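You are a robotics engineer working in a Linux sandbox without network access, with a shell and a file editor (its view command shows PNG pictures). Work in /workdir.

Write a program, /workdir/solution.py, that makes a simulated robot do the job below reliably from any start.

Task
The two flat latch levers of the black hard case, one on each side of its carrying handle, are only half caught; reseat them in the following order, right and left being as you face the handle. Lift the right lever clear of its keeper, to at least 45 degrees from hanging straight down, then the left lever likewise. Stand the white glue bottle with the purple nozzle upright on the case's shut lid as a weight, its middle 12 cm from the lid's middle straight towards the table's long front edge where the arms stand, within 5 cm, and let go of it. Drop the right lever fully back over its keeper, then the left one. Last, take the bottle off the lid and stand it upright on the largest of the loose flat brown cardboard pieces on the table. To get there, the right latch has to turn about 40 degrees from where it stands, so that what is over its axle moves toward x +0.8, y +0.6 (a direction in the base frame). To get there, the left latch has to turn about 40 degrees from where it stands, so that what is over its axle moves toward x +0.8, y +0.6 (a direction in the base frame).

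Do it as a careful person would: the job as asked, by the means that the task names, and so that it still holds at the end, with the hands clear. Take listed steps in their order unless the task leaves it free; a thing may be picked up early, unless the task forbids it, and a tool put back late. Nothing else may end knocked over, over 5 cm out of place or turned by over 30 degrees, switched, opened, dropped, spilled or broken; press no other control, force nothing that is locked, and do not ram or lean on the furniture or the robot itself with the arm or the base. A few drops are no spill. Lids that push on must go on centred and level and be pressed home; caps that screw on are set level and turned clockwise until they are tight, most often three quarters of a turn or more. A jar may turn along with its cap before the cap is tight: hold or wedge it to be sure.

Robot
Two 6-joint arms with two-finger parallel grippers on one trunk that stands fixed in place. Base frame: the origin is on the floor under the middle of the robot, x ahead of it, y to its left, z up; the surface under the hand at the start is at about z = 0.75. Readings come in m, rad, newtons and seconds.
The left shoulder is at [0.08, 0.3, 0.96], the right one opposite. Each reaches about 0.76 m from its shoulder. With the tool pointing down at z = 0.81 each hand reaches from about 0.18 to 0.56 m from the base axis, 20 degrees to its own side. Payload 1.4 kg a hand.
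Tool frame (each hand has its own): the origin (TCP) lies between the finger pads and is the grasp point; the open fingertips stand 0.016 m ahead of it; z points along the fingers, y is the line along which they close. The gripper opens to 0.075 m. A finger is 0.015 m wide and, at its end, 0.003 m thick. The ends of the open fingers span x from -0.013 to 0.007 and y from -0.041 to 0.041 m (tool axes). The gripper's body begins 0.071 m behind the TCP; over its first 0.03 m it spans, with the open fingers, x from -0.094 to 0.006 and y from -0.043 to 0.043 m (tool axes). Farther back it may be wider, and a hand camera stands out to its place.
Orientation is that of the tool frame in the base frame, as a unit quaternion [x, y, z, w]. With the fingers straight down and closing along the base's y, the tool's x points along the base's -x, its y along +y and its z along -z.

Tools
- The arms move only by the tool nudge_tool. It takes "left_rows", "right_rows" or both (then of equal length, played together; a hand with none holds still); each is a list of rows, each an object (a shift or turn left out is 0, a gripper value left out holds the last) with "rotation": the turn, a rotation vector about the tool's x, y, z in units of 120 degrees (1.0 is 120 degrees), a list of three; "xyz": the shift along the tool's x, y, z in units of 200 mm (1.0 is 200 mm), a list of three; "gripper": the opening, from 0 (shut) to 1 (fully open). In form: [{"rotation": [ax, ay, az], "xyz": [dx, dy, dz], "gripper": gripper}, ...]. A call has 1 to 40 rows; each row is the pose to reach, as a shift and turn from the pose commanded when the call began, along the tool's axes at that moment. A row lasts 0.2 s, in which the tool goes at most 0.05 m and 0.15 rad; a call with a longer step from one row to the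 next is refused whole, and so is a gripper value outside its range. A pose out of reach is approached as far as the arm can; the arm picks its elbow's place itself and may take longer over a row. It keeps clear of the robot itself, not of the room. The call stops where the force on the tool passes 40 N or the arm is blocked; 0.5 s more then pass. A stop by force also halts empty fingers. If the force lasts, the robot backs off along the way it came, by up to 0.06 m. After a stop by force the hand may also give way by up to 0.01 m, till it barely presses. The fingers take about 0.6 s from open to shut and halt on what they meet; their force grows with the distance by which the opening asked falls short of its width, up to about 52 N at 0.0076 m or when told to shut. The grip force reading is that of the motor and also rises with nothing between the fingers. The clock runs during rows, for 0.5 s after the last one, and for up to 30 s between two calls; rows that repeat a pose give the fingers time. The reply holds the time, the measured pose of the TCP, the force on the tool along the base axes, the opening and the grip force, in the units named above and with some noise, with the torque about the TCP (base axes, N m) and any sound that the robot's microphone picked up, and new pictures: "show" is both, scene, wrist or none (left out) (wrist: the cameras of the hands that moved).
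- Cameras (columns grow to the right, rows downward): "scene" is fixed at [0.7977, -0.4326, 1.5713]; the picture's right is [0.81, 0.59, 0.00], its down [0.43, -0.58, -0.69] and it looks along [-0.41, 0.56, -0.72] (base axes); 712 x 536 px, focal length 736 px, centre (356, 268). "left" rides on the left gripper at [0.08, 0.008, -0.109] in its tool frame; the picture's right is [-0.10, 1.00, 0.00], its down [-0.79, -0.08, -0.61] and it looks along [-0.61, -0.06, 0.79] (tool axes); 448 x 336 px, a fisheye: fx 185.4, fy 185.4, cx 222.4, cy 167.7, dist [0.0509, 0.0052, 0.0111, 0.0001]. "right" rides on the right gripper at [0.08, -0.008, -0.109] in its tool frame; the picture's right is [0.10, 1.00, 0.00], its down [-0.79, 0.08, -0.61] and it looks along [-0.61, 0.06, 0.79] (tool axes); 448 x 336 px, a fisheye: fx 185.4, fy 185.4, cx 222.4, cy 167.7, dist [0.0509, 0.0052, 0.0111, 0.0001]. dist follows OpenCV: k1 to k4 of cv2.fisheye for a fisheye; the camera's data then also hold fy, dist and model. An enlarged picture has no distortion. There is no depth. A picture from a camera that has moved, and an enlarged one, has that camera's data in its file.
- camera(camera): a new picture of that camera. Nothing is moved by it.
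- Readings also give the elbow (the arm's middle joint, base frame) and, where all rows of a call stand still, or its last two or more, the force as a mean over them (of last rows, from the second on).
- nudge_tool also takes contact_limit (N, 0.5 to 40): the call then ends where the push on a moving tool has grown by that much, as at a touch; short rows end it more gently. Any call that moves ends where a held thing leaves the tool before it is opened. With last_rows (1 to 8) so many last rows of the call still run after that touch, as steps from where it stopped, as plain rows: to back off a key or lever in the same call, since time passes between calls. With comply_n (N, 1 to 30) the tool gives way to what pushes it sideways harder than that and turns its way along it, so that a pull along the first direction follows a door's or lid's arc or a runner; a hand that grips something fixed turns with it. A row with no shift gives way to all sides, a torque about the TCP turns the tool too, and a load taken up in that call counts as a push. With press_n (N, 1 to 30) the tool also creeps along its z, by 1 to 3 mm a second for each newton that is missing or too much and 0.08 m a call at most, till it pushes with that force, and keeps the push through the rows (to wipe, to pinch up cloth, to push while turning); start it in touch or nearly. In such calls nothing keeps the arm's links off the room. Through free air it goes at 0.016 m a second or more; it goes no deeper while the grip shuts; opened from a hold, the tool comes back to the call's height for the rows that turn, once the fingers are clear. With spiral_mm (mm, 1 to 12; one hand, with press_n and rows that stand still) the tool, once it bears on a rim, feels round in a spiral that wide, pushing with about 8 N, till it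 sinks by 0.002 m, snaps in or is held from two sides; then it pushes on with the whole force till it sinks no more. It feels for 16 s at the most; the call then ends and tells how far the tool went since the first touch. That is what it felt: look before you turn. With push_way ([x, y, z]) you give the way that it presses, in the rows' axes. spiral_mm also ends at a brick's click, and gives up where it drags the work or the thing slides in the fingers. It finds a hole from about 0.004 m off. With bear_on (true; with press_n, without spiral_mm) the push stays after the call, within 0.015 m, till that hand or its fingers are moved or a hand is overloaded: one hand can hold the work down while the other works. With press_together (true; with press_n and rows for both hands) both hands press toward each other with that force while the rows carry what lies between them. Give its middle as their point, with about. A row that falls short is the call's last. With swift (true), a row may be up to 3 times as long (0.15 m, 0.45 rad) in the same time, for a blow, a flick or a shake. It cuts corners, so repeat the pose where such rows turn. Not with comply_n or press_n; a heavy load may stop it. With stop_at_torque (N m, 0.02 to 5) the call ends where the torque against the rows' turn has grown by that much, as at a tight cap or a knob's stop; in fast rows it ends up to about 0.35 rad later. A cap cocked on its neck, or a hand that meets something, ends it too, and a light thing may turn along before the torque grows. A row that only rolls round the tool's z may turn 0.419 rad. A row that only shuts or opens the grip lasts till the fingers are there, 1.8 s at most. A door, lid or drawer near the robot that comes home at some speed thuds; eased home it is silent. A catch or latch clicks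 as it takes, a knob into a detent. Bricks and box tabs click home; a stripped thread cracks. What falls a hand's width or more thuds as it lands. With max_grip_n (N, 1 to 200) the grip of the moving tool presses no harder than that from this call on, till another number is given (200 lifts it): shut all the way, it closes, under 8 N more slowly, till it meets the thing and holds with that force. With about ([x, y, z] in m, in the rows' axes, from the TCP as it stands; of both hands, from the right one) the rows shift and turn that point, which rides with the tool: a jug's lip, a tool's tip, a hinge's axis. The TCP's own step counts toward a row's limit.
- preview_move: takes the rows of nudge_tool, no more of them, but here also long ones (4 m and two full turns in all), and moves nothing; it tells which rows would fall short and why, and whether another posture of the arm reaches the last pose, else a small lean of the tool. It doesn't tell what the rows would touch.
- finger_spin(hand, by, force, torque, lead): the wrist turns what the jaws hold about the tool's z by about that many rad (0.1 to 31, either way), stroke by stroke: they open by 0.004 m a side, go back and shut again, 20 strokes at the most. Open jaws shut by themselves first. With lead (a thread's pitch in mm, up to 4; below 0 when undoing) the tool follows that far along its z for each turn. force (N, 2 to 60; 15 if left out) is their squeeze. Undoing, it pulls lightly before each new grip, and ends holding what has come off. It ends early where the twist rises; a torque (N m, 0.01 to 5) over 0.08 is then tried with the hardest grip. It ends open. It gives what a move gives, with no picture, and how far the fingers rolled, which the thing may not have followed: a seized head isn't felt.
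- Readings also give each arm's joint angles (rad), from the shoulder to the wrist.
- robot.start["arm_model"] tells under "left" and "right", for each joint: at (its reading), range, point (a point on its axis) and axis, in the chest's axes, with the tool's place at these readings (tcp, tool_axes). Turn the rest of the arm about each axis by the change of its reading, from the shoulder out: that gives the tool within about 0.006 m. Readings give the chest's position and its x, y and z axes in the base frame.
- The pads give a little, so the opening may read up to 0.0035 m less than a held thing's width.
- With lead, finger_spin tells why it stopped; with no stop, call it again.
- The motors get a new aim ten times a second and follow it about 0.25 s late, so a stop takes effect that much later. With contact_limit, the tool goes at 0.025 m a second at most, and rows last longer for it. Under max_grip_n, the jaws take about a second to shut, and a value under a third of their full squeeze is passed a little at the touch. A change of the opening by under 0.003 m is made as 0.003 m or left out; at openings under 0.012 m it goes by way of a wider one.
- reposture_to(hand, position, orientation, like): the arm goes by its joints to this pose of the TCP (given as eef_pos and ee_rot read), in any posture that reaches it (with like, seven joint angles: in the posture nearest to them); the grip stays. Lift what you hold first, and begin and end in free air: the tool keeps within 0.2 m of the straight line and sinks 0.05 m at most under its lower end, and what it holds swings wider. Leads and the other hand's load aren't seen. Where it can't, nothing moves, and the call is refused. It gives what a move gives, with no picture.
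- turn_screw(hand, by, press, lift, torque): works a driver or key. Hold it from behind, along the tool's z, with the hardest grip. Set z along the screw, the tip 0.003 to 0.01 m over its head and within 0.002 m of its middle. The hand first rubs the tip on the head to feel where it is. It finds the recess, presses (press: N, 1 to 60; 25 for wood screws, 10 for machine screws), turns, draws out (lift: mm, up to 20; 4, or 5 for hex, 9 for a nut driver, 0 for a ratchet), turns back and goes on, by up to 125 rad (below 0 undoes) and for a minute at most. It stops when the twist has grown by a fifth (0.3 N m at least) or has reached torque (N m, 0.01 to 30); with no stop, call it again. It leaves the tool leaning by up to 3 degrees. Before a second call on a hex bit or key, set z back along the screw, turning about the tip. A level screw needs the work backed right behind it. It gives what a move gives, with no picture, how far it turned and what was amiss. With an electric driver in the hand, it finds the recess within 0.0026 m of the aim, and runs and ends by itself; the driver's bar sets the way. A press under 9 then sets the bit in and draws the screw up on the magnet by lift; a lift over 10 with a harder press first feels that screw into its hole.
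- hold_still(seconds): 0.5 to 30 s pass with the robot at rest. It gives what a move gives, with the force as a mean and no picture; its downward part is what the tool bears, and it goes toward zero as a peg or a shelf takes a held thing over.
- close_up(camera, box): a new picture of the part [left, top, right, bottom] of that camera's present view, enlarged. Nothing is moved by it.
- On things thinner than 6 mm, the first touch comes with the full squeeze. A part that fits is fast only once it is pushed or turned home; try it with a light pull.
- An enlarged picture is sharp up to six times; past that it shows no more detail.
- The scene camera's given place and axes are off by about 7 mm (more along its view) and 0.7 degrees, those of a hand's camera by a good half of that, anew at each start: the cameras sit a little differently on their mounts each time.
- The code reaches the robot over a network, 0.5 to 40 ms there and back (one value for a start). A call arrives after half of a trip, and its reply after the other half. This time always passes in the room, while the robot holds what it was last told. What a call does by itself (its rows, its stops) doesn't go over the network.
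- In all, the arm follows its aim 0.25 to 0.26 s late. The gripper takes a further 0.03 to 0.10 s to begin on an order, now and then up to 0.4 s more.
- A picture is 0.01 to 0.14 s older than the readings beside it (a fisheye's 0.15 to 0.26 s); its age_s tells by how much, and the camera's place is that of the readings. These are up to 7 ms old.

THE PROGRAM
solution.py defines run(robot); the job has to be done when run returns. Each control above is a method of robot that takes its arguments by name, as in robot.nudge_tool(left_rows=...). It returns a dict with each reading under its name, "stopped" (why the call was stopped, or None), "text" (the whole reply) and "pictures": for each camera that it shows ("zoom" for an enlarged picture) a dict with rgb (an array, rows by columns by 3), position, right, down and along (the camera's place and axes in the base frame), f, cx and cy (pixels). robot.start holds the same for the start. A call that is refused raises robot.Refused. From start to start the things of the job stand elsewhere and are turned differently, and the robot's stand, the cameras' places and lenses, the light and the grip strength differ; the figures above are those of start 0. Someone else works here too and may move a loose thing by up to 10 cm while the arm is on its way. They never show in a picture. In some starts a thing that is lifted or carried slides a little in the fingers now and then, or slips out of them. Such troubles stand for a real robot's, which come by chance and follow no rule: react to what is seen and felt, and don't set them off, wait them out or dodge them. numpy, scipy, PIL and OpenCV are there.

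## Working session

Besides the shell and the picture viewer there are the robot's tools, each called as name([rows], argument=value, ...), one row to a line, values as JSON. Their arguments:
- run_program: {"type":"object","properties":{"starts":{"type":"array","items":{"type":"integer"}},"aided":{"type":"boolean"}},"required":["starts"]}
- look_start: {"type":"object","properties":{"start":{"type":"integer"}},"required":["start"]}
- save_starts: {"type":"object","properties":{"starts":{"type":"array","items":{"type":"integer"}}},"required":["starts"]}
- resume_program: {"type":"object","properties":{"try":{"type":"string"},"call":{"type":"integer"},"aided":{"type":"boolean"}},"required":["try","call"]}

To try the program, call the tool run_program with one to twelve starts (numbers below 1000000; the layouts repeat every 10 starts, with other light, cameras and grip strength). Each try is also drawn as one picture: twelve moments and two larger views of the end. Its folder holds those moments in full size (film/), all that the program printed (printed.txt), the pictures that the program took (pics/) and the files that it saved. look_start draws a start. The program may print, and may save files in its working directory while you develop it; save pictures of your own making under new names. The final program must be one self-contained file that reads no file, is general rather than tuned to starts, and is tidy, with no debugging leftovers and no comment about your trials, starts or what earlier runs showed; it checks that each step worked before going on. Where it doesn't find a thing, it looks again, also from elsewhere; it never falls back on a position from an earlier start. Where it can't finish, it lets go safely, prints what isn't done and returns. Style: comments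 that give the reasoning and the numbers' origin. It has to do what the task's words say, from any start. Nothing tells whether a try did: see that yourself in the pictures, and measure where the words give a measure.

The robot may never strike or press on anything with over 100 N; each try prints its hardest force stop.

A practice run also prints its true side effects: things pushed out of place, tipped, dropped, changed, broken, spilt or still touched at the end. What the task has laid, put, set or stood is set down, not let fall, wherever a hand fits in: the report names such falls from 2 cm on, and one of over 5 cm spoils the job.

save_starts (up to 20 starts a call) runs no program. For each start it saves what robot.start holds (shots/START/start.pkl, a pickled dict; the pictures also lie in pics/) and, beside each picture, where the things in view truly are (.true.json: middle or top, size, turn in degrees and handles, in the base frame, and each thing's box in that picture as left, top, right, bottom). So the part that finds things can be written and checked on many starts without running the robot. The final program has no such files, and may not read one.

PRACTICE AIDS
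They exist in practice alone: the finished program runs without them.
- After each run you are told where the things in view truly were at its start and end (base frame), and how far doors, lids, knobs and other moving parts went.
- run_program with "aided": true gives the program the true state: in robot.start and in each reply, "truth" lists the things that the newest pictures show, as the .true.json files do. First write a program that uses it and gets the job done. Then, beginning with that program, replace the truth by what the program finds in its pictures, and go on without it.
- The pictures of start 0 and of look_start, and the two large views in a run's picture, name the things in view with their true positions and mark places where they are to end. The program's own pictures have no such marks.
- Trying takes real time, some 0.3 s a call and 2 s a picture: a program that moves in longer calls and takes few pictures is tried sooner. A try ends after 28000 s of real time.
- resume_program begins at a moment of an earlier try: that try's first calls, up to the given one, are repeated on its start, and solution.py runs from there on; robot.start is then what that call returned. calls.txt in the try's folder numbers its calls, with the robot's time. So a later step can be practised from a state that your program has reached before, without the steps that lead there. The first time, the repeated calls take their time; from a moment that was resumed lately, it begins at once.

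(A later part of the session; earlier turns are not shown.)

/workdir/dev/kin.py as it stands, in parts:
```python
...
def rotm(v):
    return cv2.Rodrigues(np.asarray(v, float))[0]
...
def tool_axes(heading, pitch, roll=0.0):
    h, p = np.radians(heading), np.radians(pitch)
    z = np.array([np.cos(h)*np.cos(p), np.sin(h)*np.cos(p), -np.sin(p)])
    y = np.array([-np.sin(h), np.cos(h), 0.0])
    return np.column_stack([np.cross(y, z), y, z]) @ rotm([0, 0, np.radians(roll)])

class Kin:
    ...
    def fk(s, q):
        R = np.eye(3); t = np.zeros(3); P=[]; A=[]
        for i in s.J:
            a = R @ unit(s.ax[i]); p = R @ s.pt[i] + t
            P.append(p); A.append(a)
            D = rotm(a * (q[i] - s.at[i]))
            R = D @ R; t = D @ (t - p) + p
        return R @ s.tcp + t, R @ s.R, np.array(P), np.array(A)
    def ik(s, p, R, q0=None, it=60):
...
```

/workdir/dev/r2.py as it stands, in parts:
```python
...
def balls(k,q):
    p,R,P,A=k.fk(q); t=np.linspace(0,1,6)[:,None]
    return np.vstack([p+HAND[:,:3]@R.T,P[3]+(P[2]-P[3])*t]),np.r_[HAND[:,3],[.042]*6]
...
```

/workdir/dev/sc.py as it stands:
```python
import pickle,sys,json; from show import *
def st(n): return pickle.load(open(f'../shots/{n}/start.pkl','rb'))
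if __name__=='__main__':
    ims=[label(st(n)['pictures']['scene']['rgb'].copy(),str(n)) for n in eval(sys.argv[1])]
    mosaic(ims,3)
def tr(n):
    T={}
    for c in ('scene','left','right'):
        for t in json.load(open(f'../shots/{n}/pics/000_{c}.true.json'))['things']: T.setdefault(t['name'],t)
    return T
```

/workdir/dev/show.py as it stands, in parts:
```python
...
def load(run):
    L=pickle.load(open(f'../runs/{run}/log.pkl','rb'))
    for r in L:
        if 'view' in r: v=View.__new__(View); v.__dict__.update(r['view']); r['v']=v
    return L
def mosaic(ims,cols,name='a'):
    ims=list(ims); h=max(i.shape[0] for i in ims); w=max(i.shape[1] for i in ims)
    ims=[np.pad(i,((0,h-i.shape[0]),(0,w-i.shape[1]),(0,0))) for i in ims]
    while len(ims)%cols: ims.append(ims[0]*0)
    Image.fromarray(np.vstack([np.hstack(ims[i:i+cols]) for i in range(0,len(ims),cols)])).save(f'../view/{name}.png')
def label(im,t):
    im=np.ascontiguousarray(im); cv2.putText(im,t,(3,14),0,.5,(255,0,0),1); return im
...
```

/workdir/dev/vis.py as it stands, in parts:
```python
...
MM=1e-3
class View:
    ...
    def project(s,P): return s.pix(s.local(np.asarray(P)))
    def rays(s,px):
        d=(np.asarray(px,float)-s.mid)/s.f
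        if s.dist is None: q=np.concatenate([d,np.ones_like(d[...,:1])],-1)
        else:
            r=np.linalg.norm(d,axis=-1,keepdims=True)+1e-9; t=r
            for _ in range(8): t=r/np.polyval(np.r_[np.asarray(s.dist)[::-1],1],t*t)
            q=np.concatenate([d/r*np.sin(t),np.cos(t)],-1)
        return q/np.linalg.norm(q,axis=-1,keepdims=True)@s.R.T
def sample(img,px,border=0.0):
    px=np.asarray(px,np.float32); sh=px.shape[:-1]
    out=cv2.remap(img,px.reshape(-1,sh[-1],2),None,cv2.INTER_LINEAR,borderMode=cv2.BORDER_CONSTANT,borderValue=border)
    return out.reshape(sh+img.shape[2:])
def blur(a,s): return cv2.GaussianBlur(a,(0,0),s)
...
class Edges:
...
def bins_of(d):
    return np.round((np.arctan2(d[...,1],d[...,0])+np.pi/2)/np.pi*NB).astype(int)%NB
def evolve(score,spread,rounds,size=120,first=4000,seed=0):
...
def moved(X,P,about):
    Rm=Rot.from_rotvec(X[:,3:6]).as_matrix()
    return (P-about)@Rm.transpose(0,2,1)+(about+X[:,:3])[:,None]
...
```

run_program(starts=[15,21,6,25], aided=true)

```text
start 15: the program ran to its end; ended at 2 s after 4 calls; force stops 0; side effects: none; picture: runs/013_start15/film.png
truly, at the start (base frame, m): right latch middle [0.686, -0.108, 0.86], turned to 19.6 degrees (shut 0.0, open 70.0); left latch middle [0.553, 0.082, 0.86], turned to 19.6 degrees (shut 0.0, open 70.0); glue bottle middle [0.463, -0.164, 0.837], turned -168.0 degrees; case lid middle [0.769, 0.092, 0.898], turned to 0.4 degrees (shut 0.0, open 112.0); cardboard sheet middle [0.321, -0.047, 0.751], turned -54.0 degrees; pencil middle [0.48, 0.29, 0.754], turned -70.0 degrees; cardboard offcut middle [0.471, 0.471, 0.751], turned -130.0 degrees; pen pot middle [0.61, 0.41, 0.799], turned -90.0 degrees; cardboard offcut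 middle [0.391, 0.569, 0.751], turned -65.0 degrees; eraser middle [0.515, 0.585, 0.756], turned -105.0 degrees; wooden ball middle [0.724, -0.242, 0.778], turned -90.0 degrees; mug middle [0.63, 0.57, 0.797], turned 40.0 degrees; carrying handle middle [0.627, -0.008, 0.793], turned to 0.0 degrees (shut 0.0, open 90.0); wooden ball middle [0.805, -0.457, 0.86], turned 89.0 degrees; case computer middle [0.771, 0.093, 0.806], turned -55.0 degrees
truly, at the end (base frame, m): right latch middle [0.686, -0.108, 0.86], turned to 19.6 degrees (shut 0.0, open 70.0); left latch middle [0.553, 0.082, 0.86], turned to 19.6 degrees (shut 0.0, open 70.0); glue bottle middle [0.463, -0.164, 0.837], turned -168.0 degrees; case lid middle [0.769, 0.092, 0.898], turned to 0.4 degrees (shut 0.0, open 112.0); cardboard sheet middle [0.321, -0.047, 0.751], turned -54.0 degrees; cardboard offcut middle [0.471, 0.471, 0.751], turned -130.0 degrees; pencil middle [0.48, 0.29, 0.754], turned -70.0 degrees; cardboard offcut middle [0.391, 0.569, 0.751], turned -65.0 degrees; pen pot middle [0.61, 0.41, 0.799], turned -90.0 degrees; eraser middle [0.515, 0.585, 0.756], turned -105.0 degrees; mug middle [0.63, 0.57, 0.797], turned 40.0 degrees
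truly, parts that move: right latch turns from 0 (shut) to 70 (open) degrees: 19.6 at the start, 19.6 to 19.6 on the way, 19.6 at the end; left latch turns from 0 (shut) to 70 (open) degrees: 19.6 at the start, 19.6 to 19.6 on the way, 19.6 at the end; case lid turns from 0 (shut) to 112 (open) degrees: 0.4 at the start, 0.4 to 0.4 on the way, 0.4 at the end; carrying handle turns from 0 (shut) to 90 (open) degrees: 0 at the start, 0 to 0 on the way, 0 at the end
(536, 712, 3) 2333.2 [-0.321, -0.222, 0.0, 1.93, 1.07, 1.555, -0.058]

start 21: the program ran to its end; ended at 2 s after 4 calls; force stops 0; side effects: none; picture: runs/013_start21/film.png
truly, at the start (base frame, m): right latch middle [0.736, -0.008, 0.86], turned to 19.6 degrees (shut 0.0, open 70.0); left latch middle [0.603, 0.182, 0.86], turned to 19.6 degrees (shut 0.0, open 70.0); glue bottle middle [0.513, -0.086, 0.837], turned -48.0 degrees; case lid middle [0.819, 0.192, 0.898], turned to 0.4 degrees (shut 0.0, open 112.0); cardboard sheet middle [0.37, 0.197, 0.751], turned -70.0 degrees; pencil middle [0.53, 0.39, 0.754], turned -70.0 degrees; cardboard offcut middle [0.521, 0.571, 0.751], turned -130.0 degrees; pen pot middle [0.66, 0.51, 0.799], turned -90.0 degrees; carrying handle middle [0.677, 0.092, 0.793], turned to 0.0 degrees (shut 0.0, open 90.0); cardboard offcut middle [0.441, 0.669, 0.751], turned -65.0 degrees; craft stick middle [0.545, -0.65, 0.751], turned -78.0 degrees; wooden ball middle [0.774, -0.142, 0.778], turned -90.0 degrees; eraser middle [0.565, 0.685, 0.756], turned -105.0 degrees; case computer middle [0.821, 0.193, 0.806], turned -55.0 degrees
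truly, at the end (base frame, m): right latch middle [0.736, -0.008, 0.86], turned to 19.6 degrees (shut 0.0, open 70.0); left latch middle [0.603, 0.182, 0.86], turned to 19.6 degrees (shut 0.0, open 70.0); glue bottle middle [0.513, -0.086, 0.837], turned -48.0 degrees; case lid middle [0.819, 0.192, 0.898], turned to 0.4 degrees (shut 0.0, open 112.0); cardboard sheet middle [0.37, 0.197, 0.751], turned -70.0 degrees; pencil middle [0.53, 0.39, 0.754], turned -70.0 degrees; cardboard offcut middle [0.521, 0.571, 0.751], turned -130.0 degrees; cardboard offcut middle [0.441, 0.669, 0.751], turned -65.0 degrees; pen pot middle [0.66, 0.51, 0.799], turned -90.0 degrees; craft stick middle [0.545, -0.65, 0.751], turned -78.0 degrees
truly, parts that move: right latch turns from 0 (shut) to 70 (open) degrees: 19.6 at the start, 19.6 to 19.6 on the way, 19.6 at the end; left latch turns from 0 (shut) to 70 (open) degrees: 19.6 at the start, 19.6 to 19.6 on the way, 19.6 at the end; case lid turns from 0 (shut) to 112 (open) degrees: 0.4 at the start, 0.4 to 0.4 on the way, 0.4 at the end; carrying handle turns from 0 (shut) to 90 (open) degrees: 0 at the start, 0 to 0 on the way, 0 at the end
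(536, 712, 3) 2532.9 [-0.323, -0.222, 0.0, 1.932, 1.068, 1.555, -0.059]

start 6: the program ran to its end; ended at 2 s after 4 calls; force stops 0; side effects: none; picture: runs/013_start6/film.png
truly, at the start (base frame, m): right latch middle [0.686, -0.058, 0.86], turned to 19.6 degrees (shut 0.0, open 70.0); left latch middle [0.553, 0.132, 0.86], turned to 19.6 degrees (shut 0.0, open 70.0); glue bottle middle [0.47, -0.12, 0.837], turned -90.0 degrees; case lid middle [0.769, 0.142, 0.898], turned to 0.4 degrees (shut 0.0, open 112.0); cardboard sheet middle [0.288, 0.067, 0.751], turned -136.0 degrees; pencil middle [0.48, 0.34, 0.754], turned -70.0 degrees; cardboard offcut middle [0.471, 0.521, 0.751], turned -130.0 degrees; pen pot middle [0.61, 0.46, 0.799], turned -90.0 degrees; cardboard offcut middle [0.391, 0.619, 0.751], turned -65.0 degrees; wooden ball middle [0.724, -0.192, 0.778], turned -90.0 degrees; carrying handle middle [0.627, 0.042, 0.793], turned to 0.0 degrees (shut 0.0, open 90.0); eraser middle [0.515, 0.635, 0.756], turned -105.0 degrees; mug middle [0.63, 0.62, 0.797], turned 40.0 degrees; case computer middle [0.771, 0.143, 0.806], turned -55.0 degrees; wooden ball middle [0.805, -0.407, 0.86], turned 89.0 degrees; craft stick middle [0.495, -0.7, 0.751], turned -78.0 degrees
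truly, at the end (base frame, m): right latch middle [0.686, -0.058, 0.86], turned to 19.6 degrees (shut 0.0, open 70.0); left latch middle [0.553, 0.132, 0.86], turned to 19.6 degrees (shut 0.0, open 70.0); glue bottle middle [0.47, -0.12, 0.837], turned -90.0 degrees; case lid middle [0.769, 0.142, 0.898], turned to 0.4 degrees (shut 0.0, open 112.0); cardboard sheet middle [0.288, 0.067, 0.751], turned -136.0 degrees; pencil middle [0.48, 0.34, 0.754], turned -70.0 degrees; cardboard offcut middle [0.471, 0.521, 0.751], turned -130.0 degrees; cardboard offcut middle [0.391, 0.619, 0.751], turned -65.0 degrees; pen pot middle [0.61, 0.46, 0.799], turned -90.0 degrees; eraser middle [0.515, 0.635, 0.756], turned -105.0 degrees; mug middle [0.63, 0.62, 0.797], turned 40.0 degrees; craft stick middle [0.495, -0.7, 0.751], turned -78.0 degrees
truly, parts that move: right latch turns from 0 (shut) to 70 (open) degrees: 19.6 at the start, 19.6 to 19.6 on the way, 19.6 at the end; left latch turns from 0 (shut) to 70 (open) degrees: 19.6 at the start, 19.6 to 19.6 on the way, 19.6 at the end; case lid turns from 0 (shut) to 112 (open) degrees: 0.4 at the start, 0.4 to 0.4 on the way, 0.4 at the end; carrying handle turns from 0 (shut) to 90 (open) degrees: 0 at the start, 0 to 0 on the way, 0 at the end
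(536, 712, 3) 2451.4 [-0.321, -0.222, 0.0, 1.939, 1.063, 1.562, -0.052]

start 25: the program ran to its end; ended at 2 s after 4 calls; force stops 0; side effects: none; picture: runs/013_start25/film.png
truly, at the start (base frame, m): right latch middle [0.686, -0.108, 0.86], turned to 19.6 degrees (shut 0.0, open 70.0); left latch middle [0.553, 0.082, 0.86], turned to 19.6 degrees (shut 0.0, open 70.0); glue bottle middle [0.463, -0.164, 0.837], turned -168.0 degrees; case lid middle [0.769, 0.092, 0.898], turned to 0.4 degrees (shut 0.0, open 112.0); cardboard sheet middle [0.321, -0.047, 0.751], turned -54.0 degrees; pencil middle [0.48, 0.29, 0.754], turned -70.0 degrees; cardboard offcut middle [0.471, 0.471, 0.751], turned -130.0 degrees; pen pot middle [0.61, 0.41, 0.799], turned -90.0 degrees; cardboard offcut middle [0.391, 0.569, 0.751], turned -65.0 degrees; eraser middle [0.515, 0.585, 0.756], turned -105.0 degrees; wooden ball middle [0.724, -0.242, 0.778], turned -90.0 degrees; mug middle [0.63, 0.57, 0.797], turned 40.0 degrees; carrying handle middle [0.627, -0.008, 0.793], turned to 0.0 degrees (shut 0.0, open 90.0); wooden ball middle [0.805, -0.457, 0.86], turned 89.0 degrees; case computer middle [0.771, 0.093, 0.806], turned -55.0 degrees
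truly, at the end (base frame, m): right latch middle [0.686, -0.108, 0.86], turned to 19.6 degrees (shut 0.0, open 70.0); left latch middle [0.553, 0.082, 0.86], turned to 19.6 degrees (shut 0.0, open 70.0); glue bottle middle [0.463, -0.164, 0.837], turned -168.0 degrees; case lid middle [0.769, 0.092, 0.898], turned to 0.4 degrees (shut 0.0, open 112.0); cardboard sheet middle [0.321, -0.047, 0.751], turned -54.0 degrees; cardboard offcut middle [0.471, 0.471, 0.751], turned -130.0 degrees; pencil middle [0.48, 0.29, 0.754], turned -70.0 degrees; cardboard offcut middle [0.391, 0.569, 0.751], turned -65.0 degrees; pen pot middle [0.61, 0.41, 0.799], turned -90.0 degrees; eraser middle [0.515, 0.585, 0.756], turned -105.0 degrees; mug middle [0.63, 0.57, 0.797], turned 40.0 degrees
truly, parts that move: right latch turns from 0 (shut) to 70 (open) degrees: 19.6 at the start, 19.6 to 19.6 on the way, 19.6 at the end; left latch turns from 0 (shut) to 70 (open) degrees: 19.6 at the start, 19.6 to 19.6 on the way, 19.6 at the end; case lid turns from 0 (shut) to 112 (open) degrees: 0.4 at the start, 0.4 to 0.4 on the way, 0.4 at the end; carrying handle turns from 0 (shut) to 90 (open) degrees: 0 at the start, 0 to 0 on the way, 0 at the end
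(536, 712, 3) 2713.7 [-0.323, -0.22, 0.0, 1.934, 1.068, 1.553, -0.056]
```

```bash
cd /workdir/dev; python3 - <<'E'
from sc import *
import glob
fs=sorted(glob.glob('../runs/01[23]*/log.pkl')); print(fs)
D=[pickle.load(open(f,'rb')) for f in fs]
mosaic([d['zoom']['rgb'][:,160:-160] for d in D]+[cv2.resize(d['scene']['rgb'],(392,295),interpolation=cv2.INTER_AREA) for d in D],5)
E
```

```text
['../runs/012_start2/log.pkl', '../runs/013_start15/log.pkl', '../runs/013_start21/log.pkl', '../runs/013_start25/log.pkl', '../runs/013_start6/log.pkl']
```

View /workdir/view/a.png

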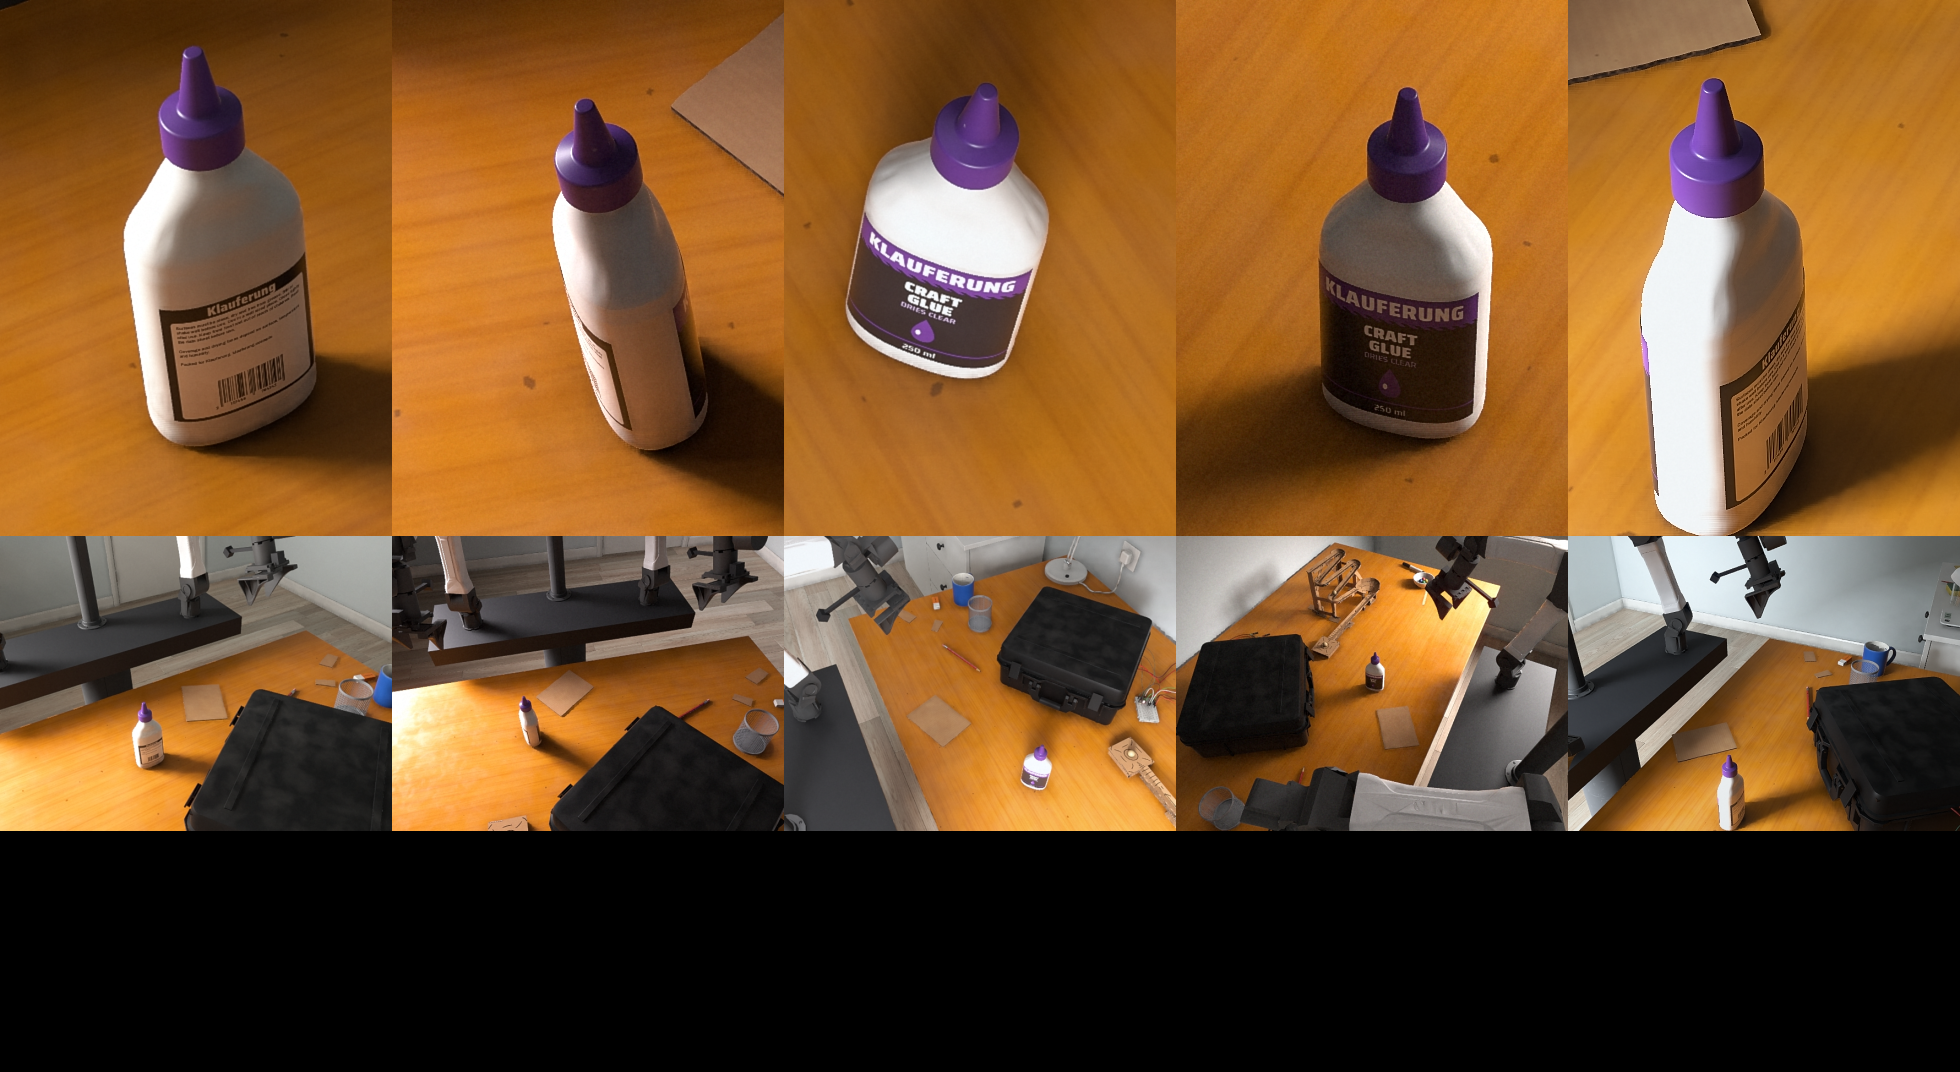

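```bash
cd /workdir/dev; cat > b1.py <<'E'
from sc import *
import glob
from scipy.optimize import minimize
fs=sorted(glob.glob('../runs/01[23]*/log.pkl')); D=[pickle.load(open(f,'rb')) for f in fs]
def rings(rows,n):
    t=np.linspace(0,2*np.pi,33)[:-1]; f=lambda c:np.sign(c)*abs(c)**(2/n)
    return np.array([np.c_[a*f(np.cos(t)),b*f(np.sin(t)),0*t+h] for h,a,b in rows]).reshape(-1,3)*MM
def parts(x):
    a,b,n,r0,h1,h2,a2,b2,h3,r3,c0,c1,rc,n0,n1,top=x
    return [np.vstack([rings([(0,a-r0,b-r0),(r0,a,b),(h1,a,b),(h2,a2,b2)],n),rings([(h3,r3,r3)],2)]),rings([(c0,rc,rc),(c1,rc,rc)],2),rings([(c1,n0,n0),(top,n1,n1)],2)]
data=[]
for d in D:
    v=View(d['zoom']); t=[x for x in d['t'] if x['name']=='glue bottle'][0]
    a=blur(v.rgb.astype(np.float32),1); warm=(a[...,0]-a[...,2])/(a[...,0]+a[...,2]+4)
    pur=(a[...,2]-a[...,1])/(a[...,2]+a[...,1]+10)
    data.append((v,np.r_[t['centre'][:2],.75],rotm([0,0,np.radians(t['yaw'])]),np.clip((.55-warm)/.15,-1,1),np.clip((pur-.03)/.06,-1,1)))
def masks(x,v,o,C):
    out=[]
    for P in parts(x):
        m=np.zeros((v.h,v.w),np.uint8); cv2.fillConvexPoly(m,cv2.convexHull((v.project(o+P@C.T)*16).astype(np.int32)),255,cv2.LINE_AA,4); out.append(m)
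    cap=np.maximum(out[1],out[2]); return np.maximum(out[0],cap),cap
def cost1(x,k,off):
    v,o,C,obj,pur=data[k]; m,c=masks(x,v,o+np.r_[off[:2],0]*MM+v.R[:,2]*off[2]*MM,C)
    return -(cv2.sumElems(cv2.multiply(m.astype(np.float32),obj))[0]+cv2.sumElems(cv2.multiply(c.astype(np.float32),pur))[0])/255+2*off[2]**2
x=np.array([33,21,3,3,100,112,28,19,130,14,135,151,15,7,3,175.]); offs=np.zeros((5,3))
for it in range(4):
    for k in range(5): offs[k]=minimize(lambda o:cost1(x,k,o),offs[k],method='Nelder-Mead',options=dict(initial_simplex=offs[k]+np.r_[np.zeros((1,3)),np.eye(3)*(8 if it==0 else 2)],maxfev=150)).x
    f=lambda x:sum(cost1(x,k,offs[k]) for k in range(5))+300*(x[-1]-175)**2
    for st_ in (1,.5,.25):
        for i in range(len(x)):
            c=f(x)
            for s in (1,-1):
                while True:
                    y=x.copy(); y[i]+=s*st_*(.3 if i==2 else 1); cy=f(y)
                    if cy<c: x,c=y,cy
                    else: break
    print(x.round(1),c)
print(offs.round(1)); ims=[]
for k in range(5):
    v,o,C,_,_=data[k]; off=offs[k]; im=v.rgb.copy()
    for m in masks(x,v,o+np.r_[off[:2],0]*MM+v.R[:,2]*off[2]*MM,C): cv2.drawContours(im,cv2.findContours((m>127).astype(np.uint8),0,1)[0],-1,(0,255,0),1)
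    ims.append(im[:,220:-220])
mosaic(ims,5)
E
time python3 b1.py
```

```text
[ 33.   20.8   2.6   4.2  99.2 107.8  28.   19.  128.   14.  135.  149.5
  14.5   7.    4.  175. ] -224781.96830892068
[ 33.   20.8   2.6   5.2  99.2 106.5  29.   17.2 128.   14.  135.  149.2
  14.5   7.    4.  175. ] -226180.00298234928
[ 32.8  21.    2.6   5.8  98.8 106.8  29.   15.8 128.   14.  135.  149.2
  14.5   7.    3.8 175. ] -226422.09200355152
[ 32.8  20.8   2.6   5.8  99.  107.   29.   15.  128.   14.  135.  149.
  14.5   7.5   3.8 175. ] -226558.491620982
[[-12.2  13.2  -9.5]
 [ -1.8   9.    8.8]
 [  2.   20.9   0.9]
 [ -8.4 -10.8  11.3]
 [ -8.1 -14.7   0.4]]
real	0m3.710s
user	0m3.805s
sys	0m0.080s
```

View /workdir/view/a.png

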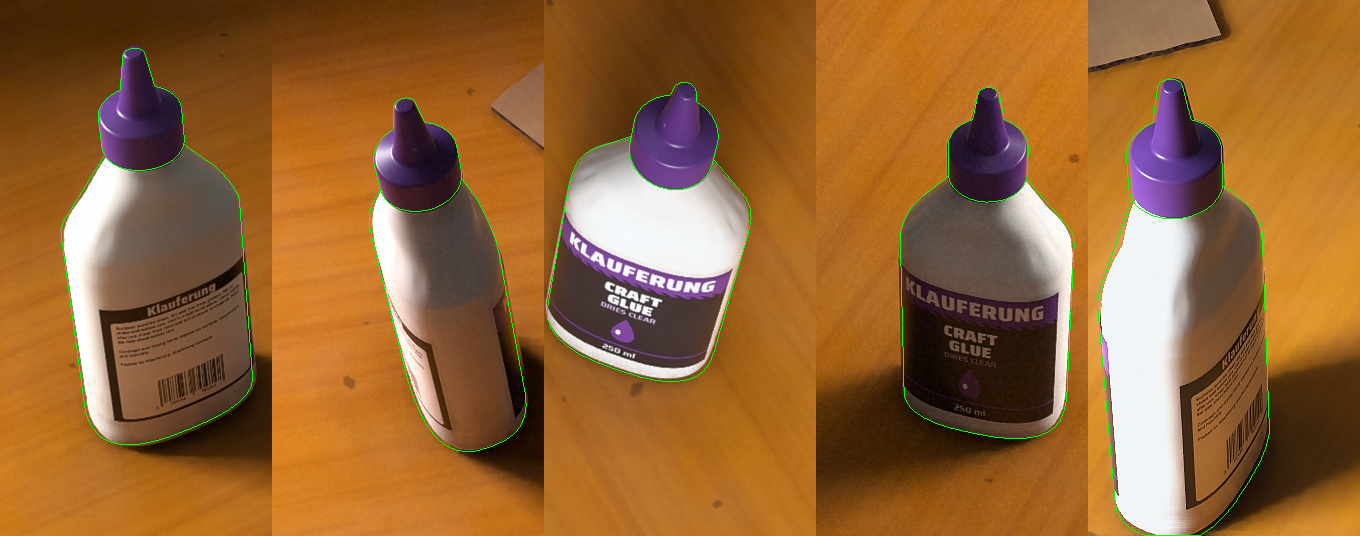

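```bash
cd /workdir/dev; cat > vis2.py <<'E'
from vis import *
TABLE=.75; UP=np.array([0,0,1.])
def yawed(deg): return rotm([0,0,np.radians(deg)])
def smooth(v,s=1.): return blur(v.rgb.astype(np.float32),s)
def warmth(a): return (a[...,0]-a[...,2])/(a[...,0]+a[...,2]+12)
def purple(a): return (np.minimum(a[...,0],a[...,2])-a[...,1])/(a.sum(-1)+40)
def on_plane(v,px,z):
    d=v.rays(px); return v.c+d*((z-v.c[2])/np.minimum(d[...,2:],-1e-3))
def pixels(v): return np.dstack(np.meshgrid(np.arange(v.w),np.arange(v.h))).astype(float)
def cover(v,P,scale=1):
    m=np.zeros((v.h//scale,v.w//scale),np.uint8)
    px=np.clip((v.project(P)+.5)/scale-.5,-3000,3000)
    cv2.fillConvexPoly(m,cv2.convexHull((px*16).astype(np.int32)),1,cv2.LINE_8,4); return m
def rounded(z,x0,x1,y,r):
    t=np.radians([0,30,60,90]); c,s=r*np.cos(t),r*np.sin(t)
    return np.vstack([np.c_[(x1-r+c if i else x0+r-c),k*(y-r+s),0*t+z] for i in (0,1) for k in (1,-1)])
def case_hull(p=(0,0,0)):
    return np.vstack([rounded(0,12,331,177,22),rounded(104,-3+p[0],346,186+p[1],30),rounded(120,3,340,186+p[1],30),rounded(152,12,331,178,22),rounded(162+p[2],20,323,170,18)])*MM
CASE_HULL=case_hull(); LID_MIDDLE=np.array([.1716,0,0])
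def find_case(v,hidden=None,hull=CASE_HULL):
    a=smooth(v); w=warmth(a); top=a.max(2); wood=w>.5
    level=np.median(top[wood])
    black=np.minimum(np.clip((.42-w)/.12,-1,1),np.clip((.6-top/level)/.12,-1,1))
    black[on_plane(v,pixels(v),TABLE+.16)[...,0]<.3]=-.5
    if hidden is not None: black[hidden]=0
    maps=[cv2.resize(black,(v.w//k,v.h//k),interpolation=cv2.INTER_AREA) for k in (8,2)]
    def pose(x):
        C=rotm([0,0,x[2]]); return np.array([x[0]+.75,x[1],TABLE])-C@LID_MIDDLE,C
    def score(X,level):
        out=[]
        for x in X:
            O,C=pose(x); out.append(cv2.sumElems(cv2.multiply(maps[level],cover(v,O+hull@C.T,(8,2)[level]),dtype=cv2.CV_32F))[0])
        return np.array(out)
    x,s=evolve(score,(.15,.25,.6),(25,20),size=40,first=1000)
    O,C=pose(x); m=cover(v,O+hull@C.T)>0; rim=(cv2.dilate(m.astype(np.uint8),np.ones((25,25),np.uint8))>0)&~m
    return O,C,(black[m]>0).mean(),(black[rim]<0).mean()
def ring(h,a,b,n=2.):
    t=np.linspace(0,2*np.pi,25)[:-1]; f=lambda c:np.sign(c)*abs(c)**(2/n)
    return np.c_[a*f(np.cos(t)),b*f(np.sin(t)),0*t+h]*MM
BOTTLE=[np.vstack([ring(0,28,16,2.6),ring(2,31,19,2.6),ring(6,32.5,20.5,2.6),ring(99,32.5,20.5,2.6),ring(107,29,17.5,2.4),ring(128,14,14)]),
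        np.vstack([ring(135,14.3,14.3),ring(149,14.3,14.3)]),np.vstack([ring(149,7.3,7.3),ring(175,3.6,3.6)])]
CAP=np.array([0,0,.148])
def bottle_outline(v,B,A):
    px=[v.project(B+P@A.T).astype(np.float32) for P in BOTTLE]; hulls=[cv2.convexHull(p,returnPoints=False)[:,0] for p in px]
    out=[]
    for i,(P,h) in enumerate(zip(BOTTLE,hulls)):
        Q=P[np.r_[h,h[0]]]; s=np.r_[0,np.cumsum(np.linalg.norm(np.diff(Q,axis=0),axis=1))]
        at=lambda u:np.column_stack([np.interp(u%s[-1],s,Q[:,k]) for k in range(3)])
        u=np.arange(0,s[-1],(.006,.003,.003)[i]); p=at(u); t=at(u+.001)-at(u-.001)
        q=v.project(B+p@A.T); d=v.project(B+(p+t)@A.T)-q; d/=np.linalg.norm(d,axis=1,keepdims=True)+1e-9
        free=[all(cv2.pointPolygonTest(px[j][hulls[j]],(float(x),float(y)),False)<0 for j in (1,2) if j!=i) for x,y in q]
        out.append(np.c_[p,d,0*u+i][free])
    out=np.vstack(out); return out[:,:3],out[:,3:5],out[:,5]>0
class BottleFit:
    def __init__(s,v,hidden=None,scales=(6,2.5,1.)):
        s.v=v; a=np.log(v.rgb.astype(np.float32)+12)
        s.E=Edges(np.dstack([a.mean(2),(a[...,0]-a[...,2])*.7]),hidden,scales,weak=.03)
        p=np.clip(purple(smooth(v))/.05,0,1); s.P=[blur(p,k) for k in scales]; s.scales=scales
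    def fit(s,B,A,spread,rounds=(10,10,15),size=40,first=300):
        v=s.v; P,d,cap=bottle_outline(v,B,A); bins=bins_of(d); out=np.c_[d[:,1],-d[:,0]][cap]
        Q=P@A.T; mid=A@CAP; spread=np.array(spread,float)
        def score(X,level):
            px=v.project(B+moved(X,Q,mid)); e=s.E.at(px,bins,level); k=1.2*s.scales[level]+1
            c=sample(s.P[level],px[:,cap]-k*out)-sample(s.P[level],px[:,cap]+k*out)
            return .7*e[:,~cap].mean(1)+.2*e[:,cap].mean(1)+.4*c.mean(1)-.002*((X/spread)**2).sum(1)
        x,q=evolve(score,spread,rounds,size,first); D=rotm(x[3:])
        return q,B+mid+x[:3]-D@mid,D@A
def caps(v,base):
    n,lab,st,mid=cv2.connectedComponentsWithStats((purple(smooth(v))>.04).astype(np.uint8)); out=[]
    for i in range(1,n):
        p=on_plane(v,mid[i],base+CAP[2]); area=st[i,4]*(np.linalg.norm(p-v.c)/v.f)**2
        if 1.2e-4<area<2e-3: out.append((area,mid[i]))
    return [m for a,m in sorted(out,key=lambda t:abs(np.log(t[0]/7e-4)))]
def paint(v,B,A,im):
    P,d,cap=bottle_outline(v,B,A)
    for x,y in v.project(B+P@A.T): cv2.circle(im,(int(round(x)),int(round(y))),0,(0,255,0),-1)
    return im
E
cat > t4.py <<'E'
from sc import *; from vis2 import *; import time
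np.set_printoptions(precision=1,suppress=True,linewidth=200)
E=[];ims=[]
for n in range(60):
    T=tr(n); v=View(st(n)['pictures']['scene']); t0=time.time()
    O,C,a,b=find_case(v); O0=(np.array(T['left latch']['pivot'])+T['right latch']['pivot'])/2-[0,0,.13]
    h=np.degrees(np.arctan2(C[1,0],C[0,0])); dh=(h-35+45)%90-45; m=O+C@LID_MIDDLE; O2=m-yawed(35+dh)@LID_MIDDLE
    e=yawed(35).T@(O2-O0)*1e3; E.append([*e[:2],dh,a*100,b*100])
    if np.hypot(*e[:2])>22 or abs(dh)>2.5 or n<3:
        print(n,np.array(E[-1]),round(h),time.time()-t0); im=v.rgb.copy(); cv2.drawContours(im,cv2.findContours(cover(v,O+CASE_HULL@C.T),0,1)[0],-1,(0,255,0),1); ims.append(label(im,str(n)))
E=np.array(E); print(E.mean(0),E.std(0),E.min(0),E.max(0)); mosaic([cv2.resize(i,None,fx=.7,fy=.7,interpolation=cv2.INTER_AREA) for i in ims[:12]],4)
E
python3 t4.py
```

```text
0 [-9.3 13.1  0.4 98.5 79. ] 35 0.5394668579101562
1 [-9.6  7.5 -0.1 99.4 82.3] 35 0.505763053894043
2 [-3.5 21.5  0.  99.8 88. ] 35 0.5010921955108643
3 [-26.8  23.8  -1.4  98.4  85.6] 34 0.5116443634033203
6 [-18.1 -16.2   1.5  98.9  83.1] 37 0.5087993144989014
16 [12.6 24.1 -2.6 99.4 84.2] -58 0.5065257549285889
21 [25.4 18.6 -1.1 99.1 93.2] 34 0.5097610950469971
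23 [ 6.5 21.5  0.4 98.2 80.6] 35 0.5002880096435547
32 [-16.2 -22.4  -1.4  98.8  81.7] 34 0.5123744010925293
33 [19.9 17.5 -0.7 99.6 86.5] -56 0.5139768123626709
42 [16.2 31.  -1.3 97.8 78.1] -56 0.4853343963623047
46 [  70.5 -129.8   29.7   86.4   73.4] -25 0.4940376281738281
51 [-3.7 22.5 -0.9 99.2 88.9] 34 0.5360913276672363
53 [14.7 26.4 -0.6 99.7 81.6] 34 0.5260279178619385
54 [18.6 31.1 -1.  99.4 84.1] -56 0.522993803024292
[ 0.6  2.9  0.2 98.4 84.1] [13.1 21.3  3.9  2.2  5.4] [ -26.8 -129.8   -2.6   86.4   73.4] [ 70.5  31.1  29.7 100.   96.4]
```

View /workdir/view/a.png

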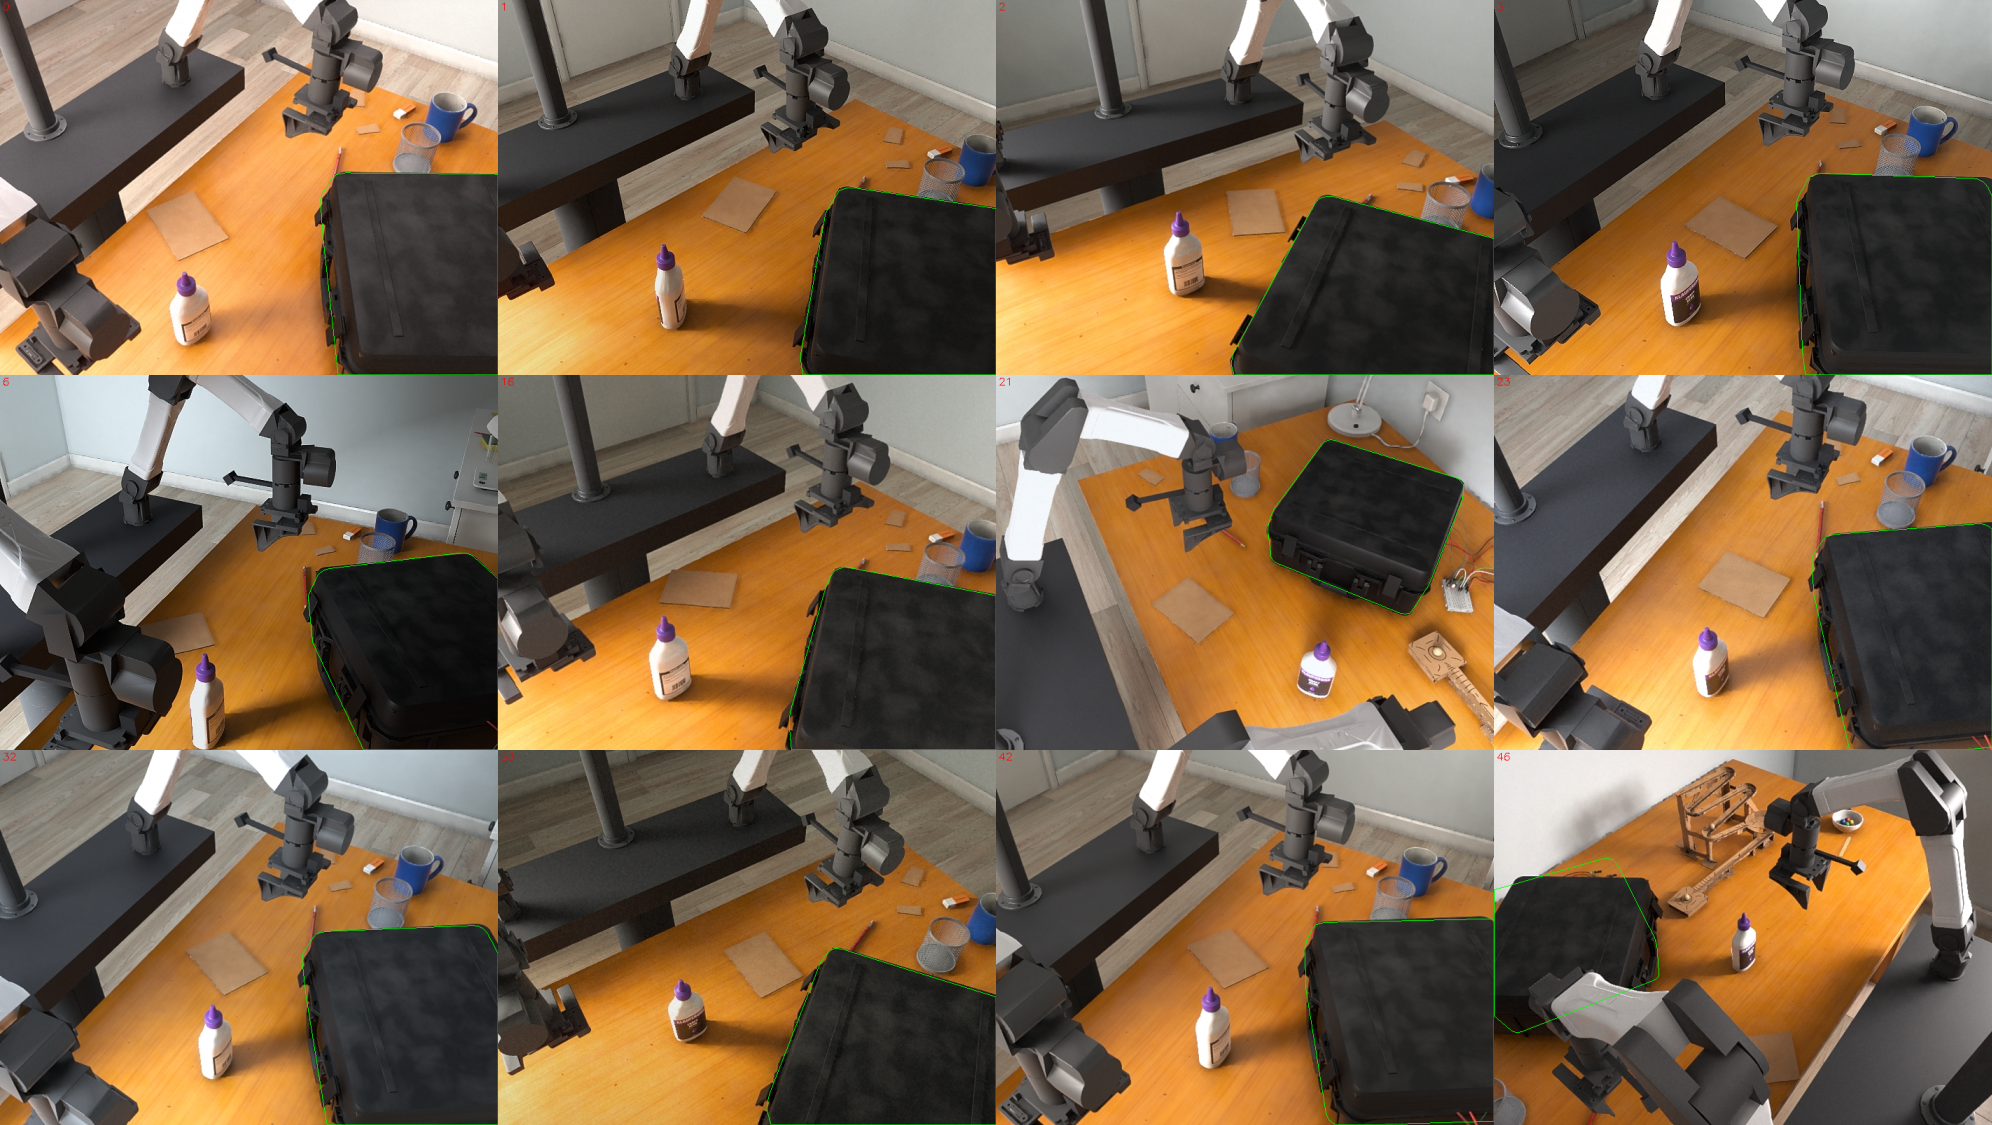

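```bash
cd /workdir/dev; cat >> vis2.py <<'E'
SHEET=np.array([.153,.111])/2
def find_sheet(v,hidden=None):
    a=smooth(v,.8); w=warmth(a); g=np.log(a[...,0]+10); wood=w>.5
    level=np.median(g[wood])
    brown=np.minimum(np.clip((w-.12)/.06,0,1),np.clip((.52-w)/.08,0,1))*(g>level-1.)*(a[...,0]<250)
    brown=brown.astype(np.float32); w=w.copy(); w[w<.12]=np.nan
    if hidden is not None: brown[hidden]=np.nan; w[hidden]=np.nan
    t=np.linspace(-.85,.85,7); inner=np.array([(x,y) for x in t for y in t[::2]])*SHEET
    rim=np.array([(x,s) for s in (-1,1) for x in t]+[(s,y) for s in (-1,1) for y in t])*SHEET
    out=np.repeat([(0,-1),(0,1),(-1,0),(1,0)],7,0)
    def at(img,X,P):
        c,s=np.cos(X[:,2:]),np.sin(X[:,2:])
        Q=np.stack([.42+X[:,:1]+c*P[:,0]-s*P[:,1],X[:,1:2]+s*P[:,0]+c*P[:,1],0*c*P[:,0]+TABLE+.003],-1)
        return sample(img,v.project(Q),np.nan)
    def score(X,level):
        k=(.016,.005)[level]
        step=np.clip((at(w,X,rim+k*out)-at(w,X,rim-k*out))/.15,-1,1)
        return .6*np.nan_to_num(step,nan=.2).mean(1)+.4*np.nan_to_num(at(brown,X,inner),nan=.4).mean(1)
    x,q=evolve(score,(.14,.28,1.5),(25,25),first=12000)
    return np.array([.42+x[0],x[1],TABLE+.003]),np.degrees(x[2]),q
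E
cat > t5.py <<'E'
from sc import *; from vis2 import *; import time
np.set_printoptions(precision=1,suppress=True,linewidth=200)
E=[];ims=[]
for n in range(60):
    T=tr(n); v=View(st(n)['pictures']['scene']); t0=time.time()
    O,C,a,b=find_case(v); ec=O+C@LID_MIDDLE-T['case lid']['centre']
    p,yaw,q=find_sheet(v); t=T['cardboard sheet']; e=(p-t['centre'])*1e3; dy=(yaw-t['yaw']+90)%180-90
    b=T['glue bottle']; cs=caps(v,TABLE); eb=[(on_plane(v,m,TABLE+.148)-b['centre'])[:2]*1e3 for m in cs]
    E.append([*e[:2],dy,q*100,*(e-ec*1e3)[:2],*(eb[0]-ec[:2]*1e3 if eb else (99,99))])
    if np.hypot(*E[-1][4:6])>14 or abs(dy)>5 or q<.8 or np.hypot(*E[-1][6:])>12: print(n,np.array(E[-1]),len(cs))
E=np.array(E); print(np.median(E,0),E.std(0))
E
python3 t5.py
```

```text
3 [-27.1   3.6   0.3 100.    6.2   3.   13.7  -4.7] 1
6 [-10.8 -16.8  -2.   69.7  -2.6   3.2  -0.3   3.4] 1
13 [-12.6  15.6  -1.  100.  -12.8  -4.3  -8.3 -14.3] 1
16 [ -0.7   4.   -1.3  93.1  -1.7 -16.3  -3.6 -20.5] 2
21 [  7.8  27.5  -0.2 100.   -4.2   0.4 -12.   -7.7] 2
22 [  0.9  -3.9  -0.3  90.1   1.1 -13.2  -0.3 -15.5] 1
23 [ -3.1  24.    1.6 100.    4.5   1.7   7.8 -10.1] 2
25 [ -1.3 -13.6  -4.1  76.   -3.7   9.7 -12.9  17.1] 1
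30 [-6.2 -5.7 -1.1 71.2  1.3 -2.  -0.7  2.9] 1
32 [ 11.9 -25.6  -0.5 100.    9.9   5.5   7.4  10.4] 1
33 [  5.5   0.9  -0.1 100.   -2.1 -23.    1.  -27.5] 1
38 [ -1.4   8.7   1.2 100.  -10.4  -3.8 -14.4  -3.4] 1
42 [ -3.5  13.8   0.4 100.   -1.3 -17.6   2.9 -23.3] 2
46 [  3.9  -2.9  -3.8  56.1 -61.    6.3 -57.1  10.3] 1
47 [-11.4  11.2  -1.1 100.    2.8  -1.9  10.1  -9. ] 1
49 [ -2.8   5.4  -1.8  96.6  -2.2  -8.9  -1.6 -14.3] 1
50 [-4.   8.8 -2.7 96.9  9.7  9.4 13.2  2.4] 1
53 [ -5.7  25.6  -0.8 100.   -3.6  -3.   -3.1 -13.6] 1
54 [ -1.4  11.2   2.7 100.   -0.6 -22.5   4.6 -24.4] 1
57 [-12.1  -4.    1.2 100.   -4.5 -15.8   1.3 -20.4] 1
[ -3.1   3.3  -0.1 100.   -1.2   0.3   1.3  -3. ] [ 9.3 10.8  1.5  8.4  9.2  7.4  9.4  8.8]
```

```bash
cd /workdir/dev; cat > t6.py <<'E'
from r2 import *
cams=[View(st(n)['pictures']['scene']).c for n in range(60)]
print(np.array(sorted(cams,key=lambda c:c[0])[:8]))
G=np.array([(x,y,.76) for x in np.arange(.25,.56,.04) for y in np.arange(-.25,.3,.04)]+[(x,y,.91) for x in np.arange(.55,.85,.05) for y in np.arange(-.1,.35,.05)])
for side,s in (('left',1),('right',-1)):
  for x,y,z,h,p in ((.3,.38,1.,15,70),(.26,.48,1.,45,70),(.2,.52,1.,60,70),(.14,.52,1.,70,70),(.24,.42,.98,35,80),(.2,.46,.98,50,80)):
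    k=K[side]; q0=k.at.copy(); q0[0]=-s*np.radians(h); q,e=k.ik(np.array([x,s*y,z]),tool_axes(s*h,p),q0); B,r=balls(k,q)
    P=k.fk(q)[2]; B=np.vstack([B,P[1]+(P[2]-P[1])*np.linspace(0,1,6)[:,None]]); r=np.r_[r,[.05]*6]
    occ=[]
    for c in cams:
        d=G-c; d/=np.linalg.norm(d,axis=1,keepdims=True); b=B-c; t=d@b.T
        occ.append((((b**2).sum(1)-t**2)<r**2).any(1).mean())
    print(side,x,y,h,'%.4f'%e,q.round(2),np.sort(occ)[-5:].round(2))
E
python3 t6.py
```

```text
[[ 0.06  0.6   1.9 ]
 [ 0.06  0.43  1.61]
 [ 0.09 -0.58  1.95]
 [ 0.09  0.35  1.64]
 [ 0.16  0.44  1.6 ]
 [ 0.19 -0.4   1.66]
 [ 0.28 -0.47  1.58]
 [ 0.51 -0.52  1.64]]
left 0.3 0.38 15 0.0000 [-0.33 -0.23  0.    1.94  1.08  1.55 -0.06] [0.   0.02 0.14 0.16 0.18]
left 0.26 0.48 45 0.0000 [-0.73 -0.16  0.    1.89  1.06  1.59  0.05] [0.   0.   0.   0.03 0.04]
left 0.2 0.52 60 0.0000 [-1.   -0.2   0.    1.92  1.07  1.59  0.04] [0.   0.   0.   0.   0.01]
left 0.14 0.52 70 0.0000 [-1.22 -0.3   0.    2.    1.09  1.57 -0.  ] [0. 0. 0. 0. 0.]
left 0.24 0.42 35 0.0000 [-0.59 -0.21  0.    1.99  1.18  1.57  0.02] [0.   0.   0.01 0.05 0.08]
left 0.2 0.46 50 0.0000 [-0.85 -0.22  0.    2.01  1.18  1.57  0.02] [0.   0.   0.   0.01 0.02]
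right 0.3 0.38 15 0.0000 [-0.33 -0.23  0.    1.94  1.08  1.55 -0.06] [0.   0.01 0.03 0.08 0.14]
right 0.26 0.48 45 0.0000 [-0.73 -0.16  0.    1.89  1.06  1.59  0.05] [0.   0.   0.   0.   0.02]
right 0.2 0.52 60 0.0000 [-1.   -0.2   0.    1.92  1.07  1.59  0.04] [0. 0. 0. 0. 0.]
right 0.14 0.52 70 0.0000 [-1.22 -0.3   0.    1.99  1.09  1.57 -0.  ] [0. 0. 0. 0. 0.]
right 0.24 0.42 35 0.0000 [-0.59 -0.21  0.    1.99  1.18  1.57  0.02] [0.   0.   0.   0.   0.03]
right 0.2 0.46 50 0.0000 [-0.85 -0.22  0.    2.01  1.18  1.57  0.02] [0. 0. 0. 0. 0.]
```

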